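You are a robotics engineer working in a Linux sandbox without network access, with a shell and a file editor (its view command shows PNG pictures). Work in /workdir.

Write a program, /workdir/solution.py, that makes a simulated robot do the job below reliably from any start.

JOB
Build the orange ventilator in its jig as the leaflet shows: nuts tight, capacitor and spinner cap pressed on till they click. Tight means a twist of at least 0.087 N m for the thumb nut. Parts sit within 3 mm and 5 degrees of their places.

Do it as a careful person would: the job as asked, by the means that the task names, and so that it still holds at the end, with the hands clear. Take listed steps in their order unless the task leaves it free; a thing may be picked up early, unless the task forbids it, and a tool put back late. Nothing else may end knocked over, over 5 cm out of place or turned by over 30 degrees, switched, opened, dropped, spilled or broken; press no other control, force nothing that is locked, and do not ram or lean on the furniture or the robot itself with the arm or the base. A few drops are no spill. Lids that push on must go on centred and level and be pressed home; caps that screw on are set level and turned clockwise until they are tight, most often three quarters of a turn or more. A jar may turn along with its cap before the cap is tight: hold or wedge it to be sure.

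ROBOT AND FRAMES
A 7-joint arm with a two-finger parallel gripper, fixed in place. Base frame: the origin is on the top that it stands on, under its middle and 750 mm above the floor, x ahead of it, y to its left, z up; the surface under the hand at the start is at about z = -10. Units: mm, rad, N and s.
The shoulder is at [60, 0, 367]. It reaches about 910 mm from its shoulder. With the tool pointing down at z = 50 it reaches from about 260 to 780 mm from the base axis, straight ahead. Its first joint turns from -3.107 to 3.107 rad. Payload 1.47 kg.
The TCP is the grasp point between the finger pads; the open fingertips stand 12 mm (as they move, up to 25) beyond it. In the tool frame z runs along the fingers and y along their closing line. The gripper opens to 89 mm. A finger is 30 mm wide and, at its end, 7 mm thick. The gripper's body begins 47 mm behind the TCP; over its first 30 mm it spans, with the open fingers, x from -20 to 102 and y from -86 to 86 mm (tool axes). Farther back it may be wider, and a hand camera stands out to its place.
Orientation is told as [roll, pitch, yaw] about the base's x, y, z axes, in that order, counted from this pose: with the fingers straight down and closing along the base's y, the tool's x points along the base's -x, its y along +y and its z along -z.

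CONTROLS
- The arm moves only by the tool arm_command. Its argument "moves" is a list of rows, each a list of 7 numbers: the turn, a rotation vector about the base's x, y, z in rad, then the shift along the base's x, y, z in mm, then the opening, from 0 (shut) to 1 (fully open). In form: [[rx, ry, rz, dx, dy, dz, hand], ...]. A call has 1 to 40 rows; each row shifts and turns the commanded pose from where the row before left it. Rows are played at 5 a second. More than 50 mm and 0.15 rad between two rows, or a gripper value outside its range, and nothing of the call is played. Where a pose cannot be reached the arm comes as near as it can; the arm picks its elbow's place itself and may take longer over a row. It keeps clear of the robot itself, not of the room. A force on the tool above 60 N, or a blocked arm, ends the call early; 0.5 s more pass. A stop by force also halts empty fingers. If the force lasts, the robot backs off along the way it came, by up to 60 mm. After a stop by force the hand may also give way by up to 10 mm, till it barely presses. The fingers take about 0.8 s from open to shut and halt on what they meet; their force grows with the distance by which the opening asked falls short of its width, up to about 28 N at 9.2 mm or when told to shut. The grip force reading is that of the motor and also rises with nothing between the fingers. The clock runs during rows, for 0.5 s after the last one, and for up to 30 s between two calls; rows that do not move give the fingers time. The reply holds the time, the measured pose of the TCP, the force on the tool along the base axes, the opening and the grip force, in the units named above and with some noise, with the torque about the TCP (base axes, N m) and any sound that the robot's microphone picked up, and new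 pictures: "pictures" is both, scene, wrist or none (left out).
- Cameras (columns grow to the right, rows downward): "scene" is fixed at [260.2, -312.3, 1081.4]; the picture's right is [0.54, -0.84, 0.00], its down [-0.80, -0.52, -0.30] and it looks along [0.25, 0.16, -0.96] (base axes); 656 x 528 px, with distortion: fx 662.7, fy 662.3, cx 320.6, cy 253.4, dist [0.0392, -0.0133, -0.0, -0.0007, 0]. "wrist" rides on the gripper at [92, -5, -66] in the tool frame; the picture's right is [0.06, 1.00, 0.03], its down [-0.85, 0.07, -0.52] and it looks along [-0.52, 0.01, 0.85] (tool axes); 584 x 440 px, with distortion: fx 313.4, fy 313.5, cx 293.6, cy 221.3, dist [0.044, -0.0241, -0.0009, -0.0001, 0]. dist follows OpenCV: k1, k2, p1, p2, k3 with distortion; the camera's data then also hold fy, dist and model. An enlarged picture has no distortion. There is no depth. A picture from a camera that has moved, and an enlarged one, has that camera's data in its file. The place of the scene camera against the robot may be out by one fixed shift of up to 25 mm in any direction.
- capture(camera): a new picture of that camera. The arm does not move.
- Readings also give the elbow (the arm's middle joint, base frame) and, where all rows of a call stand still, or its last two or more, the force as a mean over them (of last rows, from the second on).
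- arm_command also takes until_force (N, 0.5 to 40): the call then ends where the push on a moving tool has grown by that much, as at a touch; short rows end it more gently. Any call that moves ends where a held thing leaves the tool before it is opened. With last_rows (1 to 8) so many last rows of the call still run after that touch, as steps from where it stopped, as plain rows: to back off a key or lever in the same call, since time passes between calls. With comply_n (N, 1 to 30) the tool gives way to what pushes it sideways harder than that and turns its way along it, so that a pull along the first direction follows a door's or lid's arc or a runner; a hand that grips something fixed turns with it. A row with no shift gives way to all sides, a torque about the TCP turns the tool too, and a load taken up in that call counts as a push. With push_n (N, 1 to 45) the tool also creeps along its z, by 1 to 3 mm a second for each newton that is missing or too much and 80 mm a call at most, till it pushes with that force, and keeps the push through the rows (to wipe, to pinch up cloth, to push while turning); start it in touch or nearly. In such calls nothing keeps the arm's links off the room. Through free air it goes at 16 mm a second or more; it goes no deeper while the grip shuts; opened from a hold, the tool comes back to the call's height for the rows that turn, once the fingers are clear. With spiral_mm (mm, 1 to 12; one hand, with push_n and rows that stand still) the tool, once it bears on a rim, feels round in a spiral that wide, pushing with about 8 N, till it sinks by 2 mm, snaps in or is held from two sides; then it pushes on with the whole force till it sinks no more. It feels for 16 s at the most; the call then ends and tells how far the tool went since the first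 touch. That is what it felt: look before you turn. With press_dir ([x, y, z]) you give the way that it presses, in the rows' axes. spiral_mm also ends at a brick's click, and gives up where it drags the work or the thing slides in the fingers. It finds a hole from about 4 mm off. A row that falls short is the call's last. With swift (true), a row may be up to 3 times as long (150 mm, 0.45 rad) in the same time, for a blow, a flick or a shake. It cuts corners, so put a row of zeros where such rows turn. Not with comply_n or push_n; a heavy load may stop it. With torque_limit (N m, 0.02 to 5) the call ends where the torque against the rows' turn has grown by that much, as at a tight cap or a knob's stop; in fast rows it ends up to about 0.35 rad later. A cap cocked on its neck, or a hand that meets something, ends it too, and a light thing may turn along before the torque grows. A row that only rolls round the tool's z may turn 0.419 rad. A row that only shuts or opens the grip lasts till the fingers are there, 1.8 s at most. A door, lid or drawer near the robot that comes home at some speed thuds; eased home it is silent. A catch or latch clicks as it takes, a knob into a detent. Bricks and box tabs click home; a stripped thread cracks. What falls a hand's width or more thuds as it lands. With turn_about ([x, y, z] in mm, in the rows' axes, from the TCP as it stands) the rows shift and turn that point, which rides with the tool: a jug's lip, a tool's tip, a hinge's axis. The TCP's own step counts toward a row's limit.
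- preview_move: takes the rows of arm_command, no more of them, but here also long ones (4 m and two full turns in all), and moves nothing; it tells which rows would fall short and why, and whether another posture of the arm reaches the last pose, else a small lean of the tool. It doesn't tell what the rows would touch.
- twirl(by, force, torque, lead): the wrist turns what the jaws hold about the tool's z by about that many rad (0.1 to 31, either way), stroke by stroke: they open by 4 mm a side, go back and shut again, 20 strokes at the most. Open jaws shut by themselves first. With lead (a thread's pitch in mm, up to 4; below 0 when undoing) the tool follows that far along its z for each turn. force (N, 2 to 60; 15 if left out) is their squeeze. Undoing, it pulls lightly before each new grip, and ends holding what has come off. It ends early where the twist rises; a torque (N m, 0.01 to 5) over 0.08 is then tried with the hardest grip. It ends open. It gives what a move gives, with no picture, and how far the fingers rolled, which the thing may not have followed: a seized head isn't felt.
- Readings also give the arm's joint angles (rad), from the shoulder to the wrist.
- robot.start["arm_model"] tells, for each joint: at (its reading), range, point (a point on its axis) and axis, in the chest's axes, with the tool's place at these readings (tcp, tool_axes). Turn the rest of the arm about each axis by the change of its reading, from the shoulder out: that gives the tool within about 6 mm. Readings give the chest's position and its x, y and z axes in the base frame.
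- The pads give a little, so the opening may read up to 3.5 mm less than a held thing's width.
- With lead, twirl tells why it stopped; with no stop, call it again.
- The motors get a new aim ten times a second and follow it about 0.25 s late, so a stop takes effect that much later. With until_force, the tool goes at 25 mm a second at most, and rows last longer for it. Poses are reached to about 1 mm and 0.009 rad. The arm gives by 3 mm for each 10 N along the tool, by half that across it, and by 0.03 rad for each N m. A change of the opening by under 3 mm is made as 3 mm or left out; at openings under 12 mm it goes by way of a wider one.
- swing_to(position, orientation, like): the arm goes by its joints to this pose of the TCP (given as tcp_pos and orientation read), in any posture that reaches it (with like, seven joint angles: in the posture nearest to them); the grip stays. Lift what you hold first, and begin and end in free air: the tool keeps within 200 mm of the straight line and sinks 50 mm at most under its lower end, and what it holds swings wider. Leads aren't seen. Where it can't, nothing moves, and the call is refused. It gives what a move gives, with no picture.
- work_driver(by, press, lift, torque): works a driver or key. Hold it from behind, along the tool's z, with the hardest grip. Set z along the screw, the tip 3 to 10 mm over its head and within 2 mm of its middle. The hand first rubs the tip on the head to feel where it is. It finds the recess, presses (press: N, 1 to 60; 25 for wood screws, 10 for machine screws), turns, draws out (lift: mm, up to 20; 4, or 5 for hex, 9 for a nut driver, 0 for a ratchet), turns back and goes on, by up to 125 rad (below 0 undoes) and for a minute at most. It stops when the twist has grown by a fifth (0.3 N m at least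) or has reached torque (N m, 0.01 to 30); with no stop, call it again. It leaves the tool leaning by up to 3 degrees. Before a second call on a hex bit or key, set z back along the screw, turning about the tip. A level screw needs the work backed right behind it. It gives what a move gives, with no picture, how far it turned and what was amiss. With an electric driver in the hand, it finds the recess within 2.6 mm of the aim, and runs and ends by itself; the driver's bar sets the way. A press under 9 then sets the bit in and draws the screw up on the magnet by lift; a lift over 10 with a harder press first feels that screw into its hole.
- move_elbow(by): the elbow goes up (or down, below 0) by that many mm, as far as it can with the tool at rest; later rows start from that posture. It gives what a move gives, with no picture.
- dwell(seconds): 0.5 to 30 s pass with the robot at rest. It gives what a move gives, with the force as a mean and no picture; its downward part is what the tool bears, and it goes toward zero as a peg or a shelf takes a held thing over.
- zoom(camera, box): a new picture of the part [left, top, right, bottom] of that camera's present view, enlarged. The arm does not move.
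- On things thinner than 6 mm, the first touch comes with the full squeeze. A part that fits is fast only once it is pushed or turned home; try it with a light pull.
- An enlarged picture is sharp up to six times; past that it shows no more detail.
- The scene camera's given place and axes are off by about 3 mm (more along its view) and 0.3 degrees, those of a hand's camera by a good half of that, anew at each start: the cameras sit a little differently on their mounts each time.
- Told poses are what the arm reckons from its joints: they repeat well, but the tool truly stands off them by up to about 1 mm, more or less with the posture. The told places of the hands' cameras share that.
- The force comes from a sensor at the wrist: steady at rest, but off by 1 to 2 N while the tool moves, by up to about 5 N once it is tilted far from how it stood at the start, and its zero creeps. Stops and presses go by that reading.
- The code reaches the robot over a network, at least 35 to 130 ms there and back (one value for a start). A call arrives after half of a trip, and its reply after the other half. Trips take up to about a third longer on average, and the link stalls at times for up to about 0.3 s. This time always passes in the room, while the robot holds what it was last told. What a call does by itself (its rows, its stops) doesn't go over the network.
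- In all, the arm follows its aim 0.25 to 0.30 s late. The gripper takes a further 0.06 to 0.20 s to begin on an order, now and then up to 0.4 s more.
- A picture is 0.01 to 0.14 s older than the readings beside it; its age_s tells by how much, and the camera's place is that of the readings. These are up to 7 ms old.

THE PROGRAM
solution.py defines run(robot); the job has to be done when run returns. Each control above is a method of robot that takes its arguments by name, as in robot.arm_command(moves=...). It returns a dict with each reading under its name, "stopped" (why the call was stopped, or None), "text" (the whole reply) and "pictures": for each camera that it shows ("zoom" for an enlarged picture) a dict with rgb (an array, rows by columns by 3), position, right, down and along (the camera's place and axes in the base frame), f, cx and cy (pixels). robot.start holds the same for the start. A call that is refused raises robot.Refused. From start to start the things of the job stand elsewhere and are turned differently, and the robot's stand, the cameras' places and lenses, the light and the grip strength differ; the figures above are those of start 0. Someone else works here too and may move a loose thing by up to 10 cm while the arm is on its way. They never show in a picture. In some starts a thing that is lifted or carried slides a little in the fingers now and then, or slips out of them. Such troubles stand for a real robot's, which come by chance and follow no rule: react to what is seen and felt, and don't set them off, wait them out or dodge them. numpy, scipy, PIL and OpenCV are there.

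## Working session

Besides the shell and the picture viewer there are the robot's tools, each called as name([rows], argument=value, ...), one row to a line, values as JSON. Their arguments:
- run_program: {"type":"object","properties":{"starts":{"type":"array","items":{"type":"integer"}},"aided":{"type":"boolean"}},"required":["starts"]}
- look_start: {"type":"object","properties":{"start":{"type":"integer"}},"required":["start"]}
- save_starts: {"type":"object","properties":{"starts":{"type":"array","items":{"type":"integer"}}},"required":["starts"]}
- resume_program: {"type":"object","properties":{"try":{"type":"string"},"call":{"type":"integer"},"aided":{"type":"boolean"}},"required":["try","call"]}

Start 0 reads:
time: 0.0
tcp_pos: [252.1, -395.5, 253.7]
orientation: [0.002, 0.002, 0.0]
wrist_force: [0.0, 0.0, 0.0]
ft_torque: [0.0, 0.0, 0.0]
finger_gap: 89.0
grip_force: 0.0
joint angles: [-1.108, -0.003, -0.009, 2.269, 0.0, 0.88, 2.023]
elbow: [82.1, -45.9, 660.1]
chest position: [0.1, 0.1, 367.0]
chest axes: [[1.0, -0.0001, 0.0], [0.0001, 1.0, 0.0], [0.0, 0.0, 1.0]]
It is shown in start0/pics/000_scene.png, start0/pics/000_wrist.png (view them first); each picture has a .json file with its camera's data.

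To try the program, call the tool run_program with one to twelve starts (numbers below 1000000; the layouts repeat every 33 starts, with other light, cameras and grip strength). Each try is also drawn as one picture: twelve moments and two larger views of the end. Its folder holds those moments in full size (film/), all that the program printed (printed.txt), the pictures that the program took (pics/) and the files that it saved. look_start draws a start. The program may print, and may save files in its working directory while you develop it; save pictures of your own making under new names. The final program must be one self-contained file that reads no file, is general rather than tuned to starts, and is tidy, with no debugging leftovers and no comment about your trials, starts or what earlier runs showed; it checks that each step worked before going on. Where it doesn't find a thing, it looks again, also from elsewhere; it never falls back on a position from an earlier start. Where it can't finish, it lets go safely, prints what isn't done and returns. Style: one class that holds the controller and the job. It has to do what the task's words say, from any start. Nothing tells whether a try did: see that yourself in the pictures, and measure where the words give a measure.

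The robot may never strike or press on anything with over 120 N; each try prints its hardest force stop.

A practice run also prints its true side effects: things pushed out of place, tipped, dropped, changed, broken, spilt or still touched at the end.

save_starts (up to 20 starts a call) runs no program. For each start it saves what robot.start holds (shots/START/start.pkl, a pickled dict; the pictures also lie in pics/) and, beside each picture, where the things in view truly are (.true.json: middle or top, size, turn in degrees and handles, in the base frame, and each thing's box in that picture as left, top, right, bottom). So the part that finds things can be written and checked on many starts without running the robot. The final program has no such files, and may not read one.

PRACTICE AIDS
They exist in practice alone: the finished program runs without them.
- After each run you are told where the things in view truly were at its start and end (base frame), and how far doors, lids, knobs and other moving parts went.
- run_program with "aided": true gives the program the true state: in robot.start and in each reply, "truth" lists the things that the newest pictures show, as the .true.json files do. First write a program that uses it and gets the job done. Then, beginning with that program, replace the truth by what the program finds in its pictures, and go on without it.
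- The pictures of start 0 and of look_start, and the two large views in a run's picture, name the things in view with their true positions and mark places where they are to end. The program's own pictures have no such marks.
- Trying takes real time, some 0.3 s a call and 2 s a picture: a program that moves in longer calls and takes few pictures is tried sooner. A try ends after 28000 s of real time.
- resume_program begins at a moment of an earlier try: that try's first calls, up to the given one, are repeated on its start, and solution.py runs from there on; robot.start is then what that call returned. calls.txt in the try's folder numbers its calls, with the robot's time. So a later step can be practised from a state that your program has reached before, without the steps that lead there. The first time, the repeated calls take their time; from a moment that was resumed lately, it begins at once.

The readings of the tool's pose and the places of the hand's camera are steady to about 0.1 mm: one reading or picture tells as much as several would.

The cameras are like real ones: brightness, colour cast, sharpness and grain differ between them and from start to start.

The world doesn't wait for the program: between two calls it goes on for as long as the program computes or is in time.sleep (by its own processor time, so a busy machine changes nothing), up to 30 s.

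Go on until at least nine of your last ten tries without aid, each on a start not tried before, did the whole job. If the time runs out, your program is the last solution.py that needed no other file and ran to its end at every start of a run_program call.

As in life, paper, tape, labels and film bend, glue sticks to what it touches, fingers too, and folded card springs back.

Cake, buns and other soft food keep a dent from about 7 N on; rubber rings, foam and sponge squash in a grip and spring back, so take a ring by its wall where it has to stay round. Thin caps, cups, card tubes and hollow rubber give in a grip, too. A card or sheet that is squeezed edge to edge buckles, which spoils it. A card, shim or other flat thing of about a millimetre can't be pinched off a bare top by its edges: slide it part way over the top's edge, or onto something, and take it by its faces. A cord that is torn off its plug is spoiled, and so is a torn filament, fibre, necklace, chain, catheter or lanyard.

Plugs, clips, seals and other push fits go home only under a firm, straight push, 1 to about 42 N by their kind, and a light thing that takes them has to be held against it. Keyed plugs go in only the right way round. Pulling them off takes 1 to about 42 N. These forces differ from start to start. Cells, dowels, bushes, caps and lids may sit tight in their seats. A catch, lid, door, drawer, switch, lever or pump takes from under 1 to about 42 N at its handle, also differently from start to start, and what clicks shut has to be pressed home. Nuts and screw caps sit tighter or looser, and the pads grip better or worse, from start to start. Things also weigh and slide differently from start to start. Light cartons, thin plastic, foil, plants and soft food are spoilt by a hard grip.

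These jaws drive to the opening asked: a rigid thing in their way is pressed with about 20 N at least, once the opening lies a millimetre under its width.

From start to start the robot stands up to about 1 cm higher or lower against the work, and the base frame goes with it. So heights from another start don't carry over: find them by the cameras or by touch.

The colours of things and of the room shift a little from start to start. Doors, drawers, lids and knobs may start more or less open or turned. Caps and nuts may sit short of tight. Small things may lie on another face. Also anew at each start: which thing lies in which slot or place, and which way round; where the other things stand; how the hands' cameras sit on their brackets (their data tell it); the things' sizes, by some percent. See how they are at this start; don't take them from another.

```bash
cd /workdir; ls -laR . | head -50; cat start0/pics/*.json
```

```text
.:
total 16
drwxr-xr-x  4 agent agent 4096 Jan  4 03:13 .
drwxr-xr-x 22 root  root  4096 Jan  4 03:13 ..
drwxr-xr-x  2 agent agent 4096 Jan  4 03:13 pics
drwxr-xr-x  3 agent agent 4096 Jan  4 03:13 start0

./pics:
total 8
drwxr-xr-x 2 agent agent 4096 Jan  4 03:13 .
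drwxr-xr-x 4 agent agent 4096 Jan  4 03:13 ..

./start0:
total 12
drwxr-xr-x 3 agent agent 4096 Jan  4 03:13 .
drwxr-xr-x 4 agent agent 4096 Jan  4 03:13 ..
drwxr-xr-x 2 agent agent 4096 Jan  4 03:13 pics

./start0/pics:
total 888
drwxr-xr-x 2 agent agent   4096 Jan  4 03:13 .
drwxr-xr-x 3 agent agent   4096 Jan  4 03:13 ..
-rw-r--r-- 1 agent agent    273 Jan  1  1970 000_scene.json
-rw-r--r-- 1 agent agent 514702 Jan  1  1970 000_scene.png
-rw-r--r-- 1 agent agent    276 Jan  1  1970 000_wrist.json
-rw-r--r-- 1 agent agent 376103 Jan  1  1970 000_wrist.png
{"position": [260.2, -312.3, 1081.4], "right": [0.542, -0.8404, 0.0], "down": [-0.8027, -0.5177, -0.2959], "along": [0.2486, 0.1604, -0.9552], "f": 662.7, "cx": 320.6, "cy": 253.4, "fy": 662.3, "dist": [0.0392, -0.0133, -0.0, -0.0007, 0], "model": "radial", "age_s": 0.122}{"position": [160.4, -399.4, 320.5], "right": [-0.0612, 0.9977, -0.0299], "down": [0.8517, 0.0678, 0.5195], "along": [0.5204, 0.0063, -0.8539], "f": 313.4, "cx": 293.6, "cy": 221.3, "fy": 313.5, "dist": [0.044, -0.0241, -0.0009, -0.0001, 0], "model": "radial", "age_s": 0.125}
```

View /workdir/start0/pics/000_scene.png

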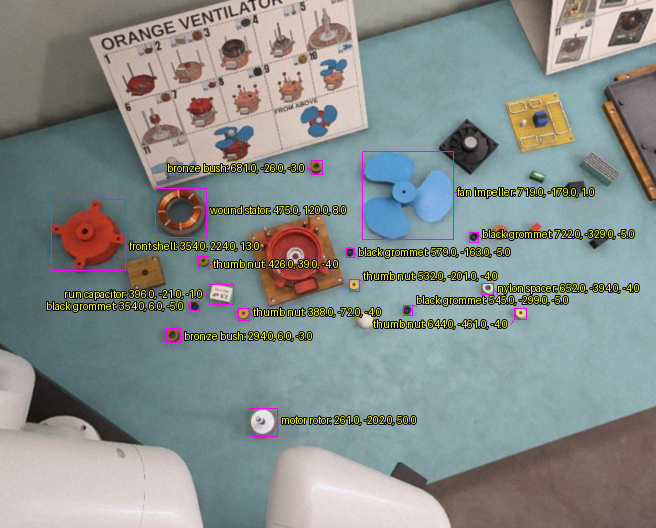

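View /workdir/start0/pics/000_wrist.png

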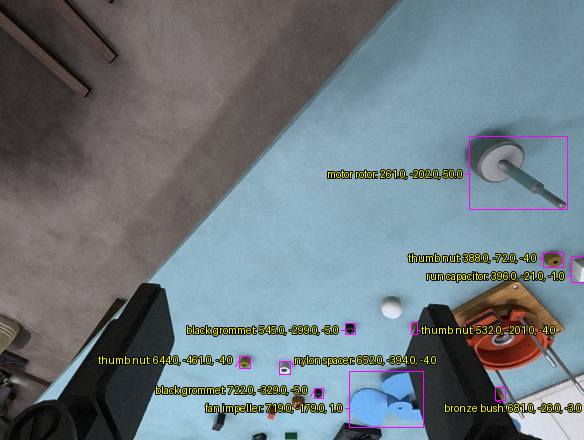

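save_starts(starts=[0,1,2,3,4,5,6,7,8,9,10,11,12,13,14,15,16,17,18,19])

```text
shots/0: start.pkl, pics/000_scene.true.json, pics/000_wrist.true.json
shots/1: start.pkl, pics/000_scene.true.json, pics/000_wrist.true.json
shots/2: start.pkl, pics/000_scene.true.json, pics/000_wrist.true.json
shots/3: start.pkl, pics/000_scene.true.json, pics/000_wrist.true.json
shots/4: start.pkl, pics/000_scene.true.json, pics/000_wrist.true.json
shots/5: start.pkl, pics/000_scene.true.json, pics/000_wrist.true.json
shots/6: start.pkl, pics/000_scene.true.json, pics/000_wrist.true.json
shots/7: start.pkl, pics/000_scene.true.json, pics/000_wrist.true.json
shots/8: start.pkl, pics/000_scene.true.json, pics/000_wrist.true.json
shots/9: start.pkl, pics/000_scene.true.json, pics/000_wrist.true.json
shots/10: start.pkl, pics/000_scene.true.json, pics/000_wrist.true.json
shots/11: start.pkl, pics/000_scene.true.json, pics/000_wrist.true.json
shots/12: start.pkl, pics/000_scene.true.json, pics/000_wrist.true.json
shots/13: start.pkl, pics/000_scene.true.json, pics/000_wrist.true.json
shots/14: start.pkl, pics/000_scene.true.json, pics/000_wrist.true.json
shots/15: start.pkl, pics/000_scene.true.json, pics/000_wrist.true.json
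shots/16: start.pkl, pics/000_scene.true.json, pics/000_wrist.true.json
shots/17: start.pkl, pics/000_scene.true.json, pics/000_wrist.true.json
shots/18: start.pkl, pics/000_scene.true.json, pics/000_wrist.true.json
shots/19: start.pkl, pics/000_scene.true.json, pics/000_wrist.true.json
```

```bash
cd /workdir; nproc; free -g; python3 -c "import cv2, scipy, numpy, sys; print(cv2.__version__, scipy.__version__, numpy.__version__, sys.version)"; pip list 2>/dev/null | head -60; which gcc g++ cc
```

```text
2
               total        used        free      shared  buff/cache   available
Mem:               3           0           3           0           0           3
Swap:              0           0           0
4.12.0 1.16.1 2.3.5 3.13.15 (main, Aug  5 2026, 12:25:43) [GCC 15.3.0]which: no gcc in (/usr/local/sbin:/usr/local/bin:/usr/sbin:/usr/bin:/sbin:/bin)
which: no g++ in (/usr/local/sbin:/usr/local/bin:/usr/sbin:/usr/bin:/sbin:/bin)
which: no cc in (/usr/local/sbin:/usr/local/bin:/usr/sbin:/usr/bin:/sbin:/bin)
```

```bash
cd /workdir; ls shots/0 shots/0/pics; cat shots/0/pics/000_scene.true.json; echo; python3 -c "
import pickle
s=pickle.load(open('shots/0/start.pkl','rb'))
for k,v in s.items():
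    if k=='pictures':
        for c,p in v.items(): print(c,{a:(b if a!='rgb' else b.shape) for a,b in p.items()})
    else: print(k,':',v)
"; python3 -c "help('modules')" 2>/dev/null | tr -s ' \n' ' ' | head -c 5000
```

```text
shots/0:
pics
start.pkl

shots/0/pics:
000_scene.json
000_scene.png
000_scene.true.json
000_wrist.json
000_wrist.png
000_wrist.true.json
{"time_s": 0.0, "things": [{"name": "bronze bush", "centre": [294.0, 6.0, -3.0], "size": [21.0, 21.0, 13.0], "yaw": 50.0, "tilt": 0, "foot_top_z": [-10.0, 3.0], "box": [166, 328, 180, 342]}, {"name": "bronze bush", "centre": [681.0, -26.0, -3.0], "size": [21.0, 21.0, 13.0], "yaw": 5.0, "tilt": 0, "foot_top_z": [-10.0, 3.0], "box": [311, 160, 322, 174]}, {"name": "wound stator", "centre": [475.0, 120.0, 8.0], "size": [86.0, 86.0, 36.0], "yaw": 86.0, "tilt": 0, "foot_top_z": [-10.0, 26.0], "box": [155, 188, 206, 237]}, {"name": "motor rotor", "centre": [261.0, -202.0, 50.0], "size": [42.0, 42.0, 120.0], "yaw": -95.0, "tilt": 0, "foot_top_z": [-10.0, 110.0], "box": [249, 408, 277, 436]}, {"name": "nylon spacer", "centre": [652.0, -394.0, -4.0], "size": [17.0, 17.0, 12.0], "yaw": 11.0, "tilt": 0, "foot_top_z": [-10.0, 2.0], "box": [481, 283, 493, 294]}, {"name": "front shell", "centre": [354.0, 224.0, 13.0], "size": [99.0, 99.0, 47.0], "yaw": -21.0, "tilt": 0, "foot_top_z": [-10.0, 37.0], "box": [51, 199, 125, 270]}, {"name": "black grommet", "centre": [579.0, -163.0, -5.0], "size": [14.0, 14.0, 10.0], "yaw": -67.0, "tilt": 0, "foot_top_z": [-10.0, 0.0], "box": [346, 248, 354, 257]}, {"name": "black grommet", "centre": [545.0, -299.0, -5.0], "size": [14.0, 14.0, 10.0], "yaw": -1.0, "tilt": 0, "foot_top_z": [-10.0, 0.0], "box": [403, 305, 412, 315]}, {"name": "black grommet", "centre": [354.0, 6.0, -5.0], "size": [14.0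, 14.0, 10.0], "yaw": 175.0, "tilt": 0, "foot_top_z": [-10.0, 0.0], "box": [190, 301, 199, 310]}, {"name": "black grommet", "centre": [722.0, -329.0, -5.0], "size": [14.0, 14.0, 10.0], "yaw": -127.0, "tilt": 0, "foot_top_z": [-10.0, 0.0], "box": [469, 232, 478, 242]}, {"name": "fan impeller", "centre": [719.0, -179.0, 1.0], "size": [168.0, 165.0, 21.0], "yaw": 163.0, "tilt": 0, "foot_top_z": [-10.0, 11.0], "box": [362, 151, 453, 239]}, {"name": "thumb nut", "centre": [532.0, -201.0, -4.0], "size": [17.0, 17.0, 12.0], "yaw": 122.0, "tilt": 0, "foot_top_z": [-10.0, 2.0], "box": [349, 279, 359, 291]}, {"name": "thumb nut", "centre": [426.0, 39.0, -4.0], "size": [17.0, 17.0, 12.0], "yaw": 177.0, "tilt": 0, "foot_top_z": [-10.0, 2.0], "box": [198, 256, 209, 267]}, {"name": "thumb nut", "centre": [644.0, -461.0, -4.0], "size": [17.0, 17.0, 12.0], "yaw": -41.0, "tilt": 0, "foot_top_z": [-10.0, 2.0], "box": [514, 308, 526, 319]}, {"name": "thumb nut", "centre": [388.0, -72.0, -4.0], "size": [17.0, 17.0, 12.0], "yaw": 114.0, "tilt": 0, "foot_top_z": [-10.0, 2.0], "box": [238, 308, 249, 320]}, {"name": "run capacitor", "centre": [396.0, -21.0, -1.0], "size": [34.0, 17.0, 25.0], "yaw": -69.0, "tilt": 90, "foot_top_z": [-10.0, 7.0], "box": [209, 284, 233, 304]}]}
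stopped : None
text : time: 0.0
tcp_pos: [252.1, -395.5, 253.7]
orientation: [0.002, 0.002, 0.0]
wrist_force: [0.0, 0.0, 0.0]
ft_torque: [0.0, 0.0, 0.0]
finger_gap: 89.0
grip_force: 0.0
joint angles: [-1.108, -0.003, -0.009, 2.269, 0.0, 0.88, 2.023]
elbow: [82.1, -45.9, 660.1]
chest position: [0.1, 0.1, 367.0]
chest axes: [[1.0, -0.0001, 0.0], [0.0001, 1.0, 0.0], [0.0, 0.0, 1.0]]
time : 0.0
tcp_pos : [252.1, -395.5, 253.7]
orientation : [0.002, 0.002, 0.0]
wrist_force : [0.0, 0.0, 0.0]
ft_torque : [0.0, 0.0, 0.0]
finger_gap : 89.0
grip_force : 0.0
joint angles : [-1.108, -0.003, -0.009, 2.269, 0.0, 0.88, 2.023]
elbow : [82.1, -45.9, 660.1]
chest position : [0.1, 0.1, 367.0]
chest axes : [[1.0, -0.0001, 0.0], [0.0001, 1.0, 0.0], [0.0, 0.0, 1.0]]
scene {'position': array([ 260.2, -312.3, 1081.4]), 'right': array([ 0.542 , -0.8404,  0.    ]), 'down': array([-0.8027, -0.5177, -0.2959]), 'along': array([ 0.2486,  0.1604, -0.9552]), 'f': 662.7, 'cx': 320.6, 'cy': 253.4, 'fy': 662.3, 'dist': array([ 0.0392, -0.0133, -0.    , -0.0007,  0.    ]), 'model': 'radial', 'age_s': 0.122, 'rgb': (528, 656, 3)}
wrist {'position': array([ 160.4, -399.4,  320.5]), 'right': array([-0.0612,  0.9977, -0.0299]), 'down': array([0.8517, 0.0678, 0.5195]), 'along': array([ 0.5204,  0.0063, -0.8539]), 'f': 313.4, 'cx': 293.6, 'cy': 221.3, 'fy': 313.5, 'dist': array([ 0.044 , -0.0241, -0.0009, -0.0001,  0.    ]), 'model': 'radial', 'age_s': 0.125, 'rgb': (440, 584, 3)}
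arm_model : {'at': [-1.10916, -0.00401, -0.0089, 2.26858, -0.0007, 0.87912, 2.02319], 'range': [[-3.05433, 3.05433], [-2.02458, 2.05949], [-3.05433, 3.05433], [-0.05236, 3.15905], [-3.05433, 3.05433], [-1.65806, 3.10669], [-3.05433, 3.05433]], 'point': [[60.0, 0.0, 0.0], [60.0, 0.0, 0.0], [59.5, 1.0, 293.0], [82.5, -46.2, 293.2], [219.3, -327.5, 133.8], [219.3, -327.5, 133.8], [252.5, -395.7, 36.6]], 'axis': [[0.0, 0.0, 1.0], [0.8953, 0.4455, 0.0], [-0.0018, 0.0035, 1.0], [0.8992, 0.4375, 0.0], [0.3363, -0.6913, -0.6396], [0.899, 0.4379, -0.0005], [-0.0015, 0.0018, -1.0]], 'slides': [False, False, False, False, False, False, False], 'tcp': [252.2, -395.4, -113.2], 'tool_axes': [[-1.0, -0.0009, 0.0015], [-0.0009, 1.0, 0.0018], [-0.0015, 0.0018, -1.0]]}
 Please wait a moment while I gather a list of all available modules... OpenGL _stat fcntl readline PIL _statistics filecmp reprlib __future__ _string fileinput resource __hello__ _strptime fnmatch rlcompleter __phello__ _struct fractions robot_link _abc _suggestions fsspec runpy _aix_support _symtable ftplib sched _android_support _sysconfig functools scipy _apple_support _sysconfigdata__linux_x86_64-linux-gnu gc secrets _ast _testbuffer genericpath select _asyncio _testcapi getopt selectors _bisect _testclinic getpass shelve _blake2 _testclinic_limited gettext shlex _bz2 _testexternalinspection glfw shutil _codecs _testimportmultiple glob signal _codecs_cn _testinternalcapi graphlib site _codecs_hk _testlimitedcapi grp smtplib _codecs_iso2022 _testmultiphase gzip socket _codecs_jp _testsinglephase hashlib socketserver _codecs_kr _thread heapq sqlite3 _codecs_tw _threading_local hmac sre_compile _collections _tokenize html sre_constants _collections_abc _tracemalloc http sre_parse _colorize _typing idlelib ssl _compat_pickle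 _uuid imaplib stat _compression _warnings importlib statistics _contextvars _weakref importlib_resources string _csv _weakrefset inspect stringprep _ctypes _xxtestfuzz io struct _ctypes_test _zoneinfo ipaddress subprocess _curses abc itertools symtable _curses_panel absl json sys _datetime antigravity keyword sysconfig _dbm argparse linecache syslog _decimal array locale tabnanny _elementtree ast logging tarfile _functools asyncio lzma tempfile _gdbm atexit mailbox termios _hashlib base64 marshal test _heapq bdb math textwrap _imp binascii mimetypes this _interpchannels bisect mmap threading _interpqueues builtins modulefinder time _interpreters bz2 mujoco timeit _io cProfile multiprocessing tkinter _ios_support calendar netrc token _json cmath ntpath tokenize _locale cmd nturl2path tomllib _lsprof code numbers trace _lzma codecs numpy traceback _markupbase codeop opcode tracemalloc _md5 collections operator tty _multibytecodec colorsys optparse turtle _multiprocessing compileall os turtledemo _opcode concurrent pathlib types _opcode_metadata configparser pdb typing _operator contextlib pickle typing_extensions _osx_support contextvars pickletools unicodedata _pickle copy pkgutil unittest _posixshmem copyreg platform urllib _posixsubprocess csv plistlib uuid _py_abc ctypes poplib venv _pydatetime curses posix warnings _pydecimal cv2 posixpath wave _pyio dataclasses pprint weakref _pylong datetime profile webbrowser _pyrepl dbm pstats wsgiref _queue decimal pty xml _random difflib pwd xmlrpc _sha1 dis py_compile xxlimited _sha2 doctest pyclbr xxlimited_35 _sha3 email pydoc xxsubtype _signal encodings pydoc_data zipapp _sitebuiltins ensurepip pyexpat zipfile _socket enum queue zipimport _sqlite3 errno quopri zipp _sre etils random zlib _ssl faulthandler re zoneinfo Enter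 any module name to get more help. Or, type "modules spam" to search for modules whose name or summary contain the string "spam". 
```

```bash
cd /workdir; mkdir -p tmp; python3 -c "
from PIL import Image
ims=[Image.open(f'shots/{i}/pics/000_scene.png') for i in range(1,7)]
W=Image.new('RGB',(656*3,528*2))
for i,im in enumerate(ims): W.paste(im,((i%3)*656,(i//3)*528))
W.save('tmp/m1.png')
"
```

```text
(no output)
```

View /workdir/tmp/m1.png

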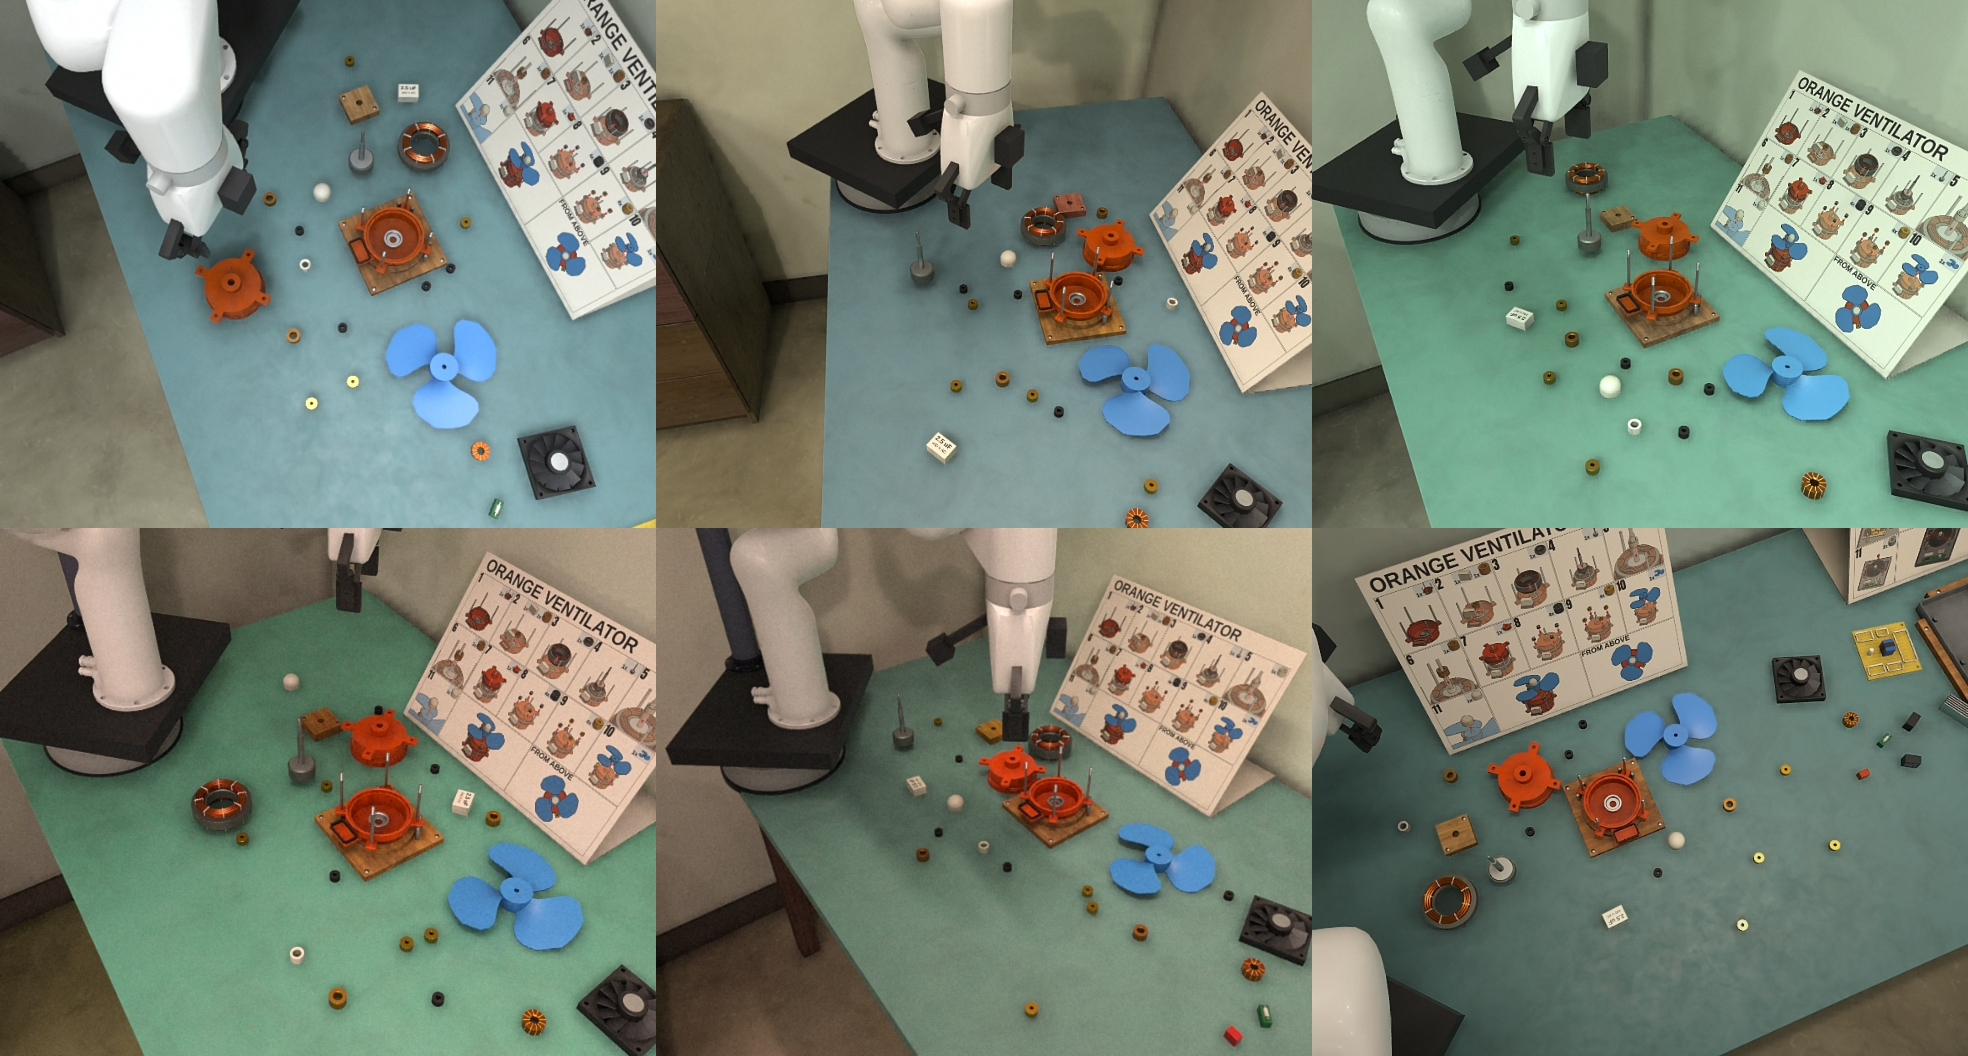

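```bash
cd /workdir; cat > solution.py <<'E'
import numpy as np
from PIL import Image
def run(robot):
    print(robot.start.keys())
    print(robot.start.get('truth'))
    boxes=[(395,60,655,380)]
    for y in range(90,330,80):
        for x in range(400,650,90):
            boxes.append((x,y,min(x+110,655),y+90))
    boxes.append((285,240,415,350))
    for b in boxes:
        r=robot.zoom(camera='scene',box=list(b))
        print(b,r['text'],{k:(v if k!='rgb' else v.shape) for k,v in r['pictures']['zoom'].items()})
E
```

```text
(no output)
```

run_program(starts=[3], aided=true)

```text
start 3: the program ran to its end; ended at 1 s after 11 calls; force stops 0; side effects: none; picture: runs/002_start3/film.png
truly, at the start (base frame, mm): bronze bush middle [428.0, -226.0, 3.0], turned -41.0 degrees; bronze bush middle [594.0, -240.0, 3.0], turned 41.0 degrees; wound stator middle [261.0, 201.0, 14.0], turned 70.0 degrees; motor rotor middle [359.0, -5.0, 56.0], turned 95.0 degrees; nylon spacer middle [571.0, -341.0, 2.0], turned -157.0 degrees; front shell middle [475.0, 61.0, 20.0], turned 42.0 degrees; black grommet middle [277.0, -147.0, 1.0], turned 93.0 degrees; black grommet middle [643.0, -243.0, 1.0], turned -59.0 degrees; black grommet middle [632.0, -325.0, 1.0], turned 20.0 degrees; black grommet middle [519.0, -240.0, 1.0], turned 29.0 degrees; fan impeller middle [732.0, -184.0, 7.0], turned -49.0 degrees; thumb nut middle [432.0, -307.0, 3.0], turned 157.0 degrees; thumb nut middle [380.0, -162.0, 3.0], turned -173.0 degrees; thumb nut middle [224.0, -32.0, 3.0], turned 177.0 degrees; thumb nut middle [546.0, -417.0, 3.0], turned -92.0 degrees; run capacitor middle [335.0, -214.0, 5.0], turned -6.0 degrees
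truly, at the end (base frame, mm): bronze bush middle [428.0, -226.0, 3.0], turned -41.0 degrees; bronze bush middle [594.0, -240.0, 3.0], turned 41.0 degrees; wound stator middle [261.0, 201.0, 14.0], turned 70.0 degrees; motor rotor middle [359.0, -5.0, 56.0], turned 95.0 degrees; nylon spacer middle [571.0, -341.0, 2.0], turned -157.0 degrees; front shell middle [475.0, 61.0, 20.0], turned 42.0 degrees; black grommet middle [277.0, -147.0, 1.0], turned 93.0 degrees; black grommet middle [643.0, -243.0, 1.0], turned -59.0 degrees; black grommet middle [632.0, -325.0, 1.0], turned 20.0 degrees; black grommet middle [519.0, -240.0, 1.0], turned 29.0 degrees; fan impeller middle [732.0, -184.0, 7.0], turned -49.0 degrees; thumb nut middle [432.0, -307.0, 3.0], turned 157.0 degrees; thumb nut middle [380.0, -162.0, 3.0], turned -173.0 degrees; thumb nut middle [224.0, -32.0, 3.0], turned 177.0 degrees; thumb nut middle [546.0, -417.0, 3.0], turned -92.0 degrees; run capacitor middle [335.0, -214.0, 5.0], turned -6.0 degrees
: array([ 750.9, -842.6,  660.4]), 'right': array([0.9297, 0.3682, 0.    ]), 'down': array([ 0.2251, -0.5683, -0.7914]), 'along': array([-0.2914,  0.7358, -0.6112]), 'f': 3839.4, 'cx': -1360.7, 'cy': 1042.3, 'age_s': 0.117, 'rgb': (527, 656, 3)}
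(400, 170, 510, 260) 5.86 times; it has an f, cx and cy of its own {'position': array([ 750.9, -842.6,  660.4]), 'right': array([0.9297, 0.3682, 0.    ]), 'down': array([ 0.2251, -0.5683, -0.7914]), 'along': array([-0.2914,  0.7358, -0.6112]), 'f': 3814.4, 'cx': -507.9, 'cy': 574.9, 'age_s': 0.12, 'rgb': (527, 656, 3)}
(490, 170, 600, 260) 5.88 times; it has an f, cx and cy of its own {'position': array([ 750.9, -842.6,  660.4]), 'right': array([0.9297, 0.3682, 0.    ]), 'down': array([ 0.2251, -0.5683, -0.7914]), 'along': array([-0.2914,  0.7358, -0.6112]), 'f': 3825.1, 'cx': -1031.6, 'cy': 575.0, 'age_s': 0.123, 'rgb': (527, 656, 3)}
(580, 170, 655, 260) 5.90 times; it has an f, cx and cy of its own {'position': array([ 750.9, -842.6,  660.4]), 'right': array([0.9297, 0.3682, 0.    ]), 'down': array([ 0.2251, -0.5683, -0.7914]), 'along': array([-0.2914,  0.7358, -0.6112]), 'f': 3839.4, 'cx': -1360.7, 'cy': 575.2, 'age_s': 0.127, 'rgb': (527, 656, 3)}
(400, 250, 510, 340) 5.86 times; it has an f, cx and cy of its own {'position': array([ 750.9, -842.6,  660.4]), 'right': array([0.9297, 0.3682, 0.    ]), 'down': array([ 0.2251, -0.5683, -0.7914]), 'along': array([-0.2914,  0.7358, -0.6112]), 'f': 3814.4, 'cx': -507.9, 'cy': 105.9, 'age_s': 0.12, 'rgb': (527, 656, 3)}
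(490, 250, 600, 340) 5.87 times; it has an f, cx and cy of its own {'position': array([ 750.9, -842.6,  660.4]), 'right': array([0.9297, 0.3682, 0.    ]), 'down': array([ 0.2251, -0.5683, -0.7914]), 'along': array([-0.2914,  0.7358, -0.6112]), 'f': 3821.6, 'cx': -1030.6, 'cy': 106.2, 'age_s': 0.123, 'rgb': (527, 656, 3)}
(580, 250, 655, 340) 5.90 times; it has an f, cx and cy of its own {'position': array([ 750.9, -842.6,  660.4]), 'right': array([0.9297, 0.3682, 0.    ]), 'down': array([ 0.2251, -0.5683, -0.7914]), 'along': array([-0.2914,  0.7358, -0.6112]), 'f': 3839.4, 'cx': -1360.7, 'cy': 106.2, 'age_s': 0.117, 'rgb': (527, 656, 3)}
(285, 240, 415, 350) 4.79 times; it has an f, cx and cy of its own {'position': array([ 750.9, -842.6,  660.4]), 'right': array([0.9297, 0.3682, 0.    ]), 'down': array([ 0.2251, -0.5683, -0.7914]), 'along': array([-0.2914,  0.7358, -0.6112]), 'f': 3115.4, 'cx': 145.3, 'cy': 134.6, 'age_s': 0.12, 'rgb': (527, 656, 3)}
```

```bash
cd /workdir; ls runs/002_start3 runs/002_start3/pics; head -c 1200 runs/002_start3/printed.txt; cat runs/002_start3/calls.txt; python3 -c "
from PIL import Image
import glob
fs=sorted(glob.glob('runs/002_start3/pics/*zoom.png'))
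print(fs)
ims=[Image.open(f) for f in fs]
W=Image.new('RGB',(656*3,528*3))
for i,im in enumerate(ims[1:10]): W.paste(im,((i%3)*656,(i//3)*528))
W.save('tmp/m1.png')
"
```

```text
runs/002_start3:
calls.txt
film
film.png
pics
printed.txt
solution.py

runs/002_start3/pics:
000_scene.json
000_scene.png
000_wrist.json
000_wrist.png
001_zoom.json
001_zoom.png
002_zoom.json
002_zoom.png
003_zoom.json
003_zoom.png
004_zoom.json
004_zoom.png
005_zoom.json
005_zoom.png
006_zoom.json
006_zoom.png
007_zoom.json
007_zoom.png
008_zoom.json
008_zoom.png
009_zoom.json
009_zoom.png
010_zoom.json
010_zoom.png
011_zoom.json
011_zoom.png
dict_keys(['stopped', 'text', 'time', 'tcp_pos', 'orientation', 'wrist_force', 'ft_torque', 'finger_gap', 'grip_force', 'joint angles', 'elbow', 'chest position', 'chest axes', 'truth', 'pictures', 'arm_model'])
[{'name': 'bronze bush', 'centre': [428.0, -226.0, 3.0], 'size': [21.0, 21.0, 13.0], 'yaw': -41.0, 'tilt': 0, 'foot_top_z': [-4.0, 10.0]}, {'name': 'bronze bush', 'centre': [594.0, -240.0, 3.0], 'size': [21.0, 21.0, 13.0], 'yaw': 41.0, 'tilt': 0, 'foot_top_z': [-4.0, 10.0]}, {'name': 'wound stator', 'centre': [261.0, 201.0, 14.0], 'size': [86.0, 86.0, 36.0], 'yaw': 70.0, 'tilt': 0, 'foot_top_z': [-4.0, 33.0]}, {'name': 'motor rotor', 'centre': [359.0, -5.0, 56.0], 'size': [42.0, 42.0, 120.0], 'yaw': 95.0, 'tilt': 0, 'foot_top_z': [-4.0, 116.0]}, {'name': 'nylon spacer', 'centre': [571.0, -341.0, 2.0], 'size': [17.0, 17.0, 12.0], 'yaw': -157.0, 'tilt': 0, 'foot_top_z': [-4.0, 8.0]}, {'name': 'front shell', 'centre': [475.0, 61.0, 20.0], 'size': [98.0, 98.0, 47.0], 'yaw': 42.0, 'tilt': 0, 'foot_top_z': [-4.0, 43.0]}, {'name': 'black grommet', 'centre': [277.0, -147.0, 1.0], 'size': [14.0, 14.0, 10.0], 'yaw': 93.0, 'tilt': 0, 'foot_top_z': [-4.0, 6.0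]}, {'name': 'black grommet1 0.1 s zoom
2 0.1 s zoom
3 0.2 s zoom
4 0.2 s zoom
5 0.3 s zoom
6 0.4 s zoom
7 0.5 s zoom
8 0.5 s zoom
9 0.6 s zoom
10 0.7 s zoom
11 0.7 s zoom
['runs/002_start3/pics/001_zoom.png', 'runs/002_start3/pics/002_zoom.png', 'runs/002_start3/pics/003_zoom.png', 'runs/002_start3/pics/004_zoom.png', 'runs/002_start3/pics/005_zoom.png', 'runs/002_start3/pics/006_zoom.png', 'runs/002_start3/pics/007_zoom.png', 'runs/002_start3/pics/008_zoom.png', 'runs/002_start3/pics/009_zoom.png', 'runs/002_start3/pics/010_zoom.png', 'runs/002_start3/pics/011_zoom.png']
```

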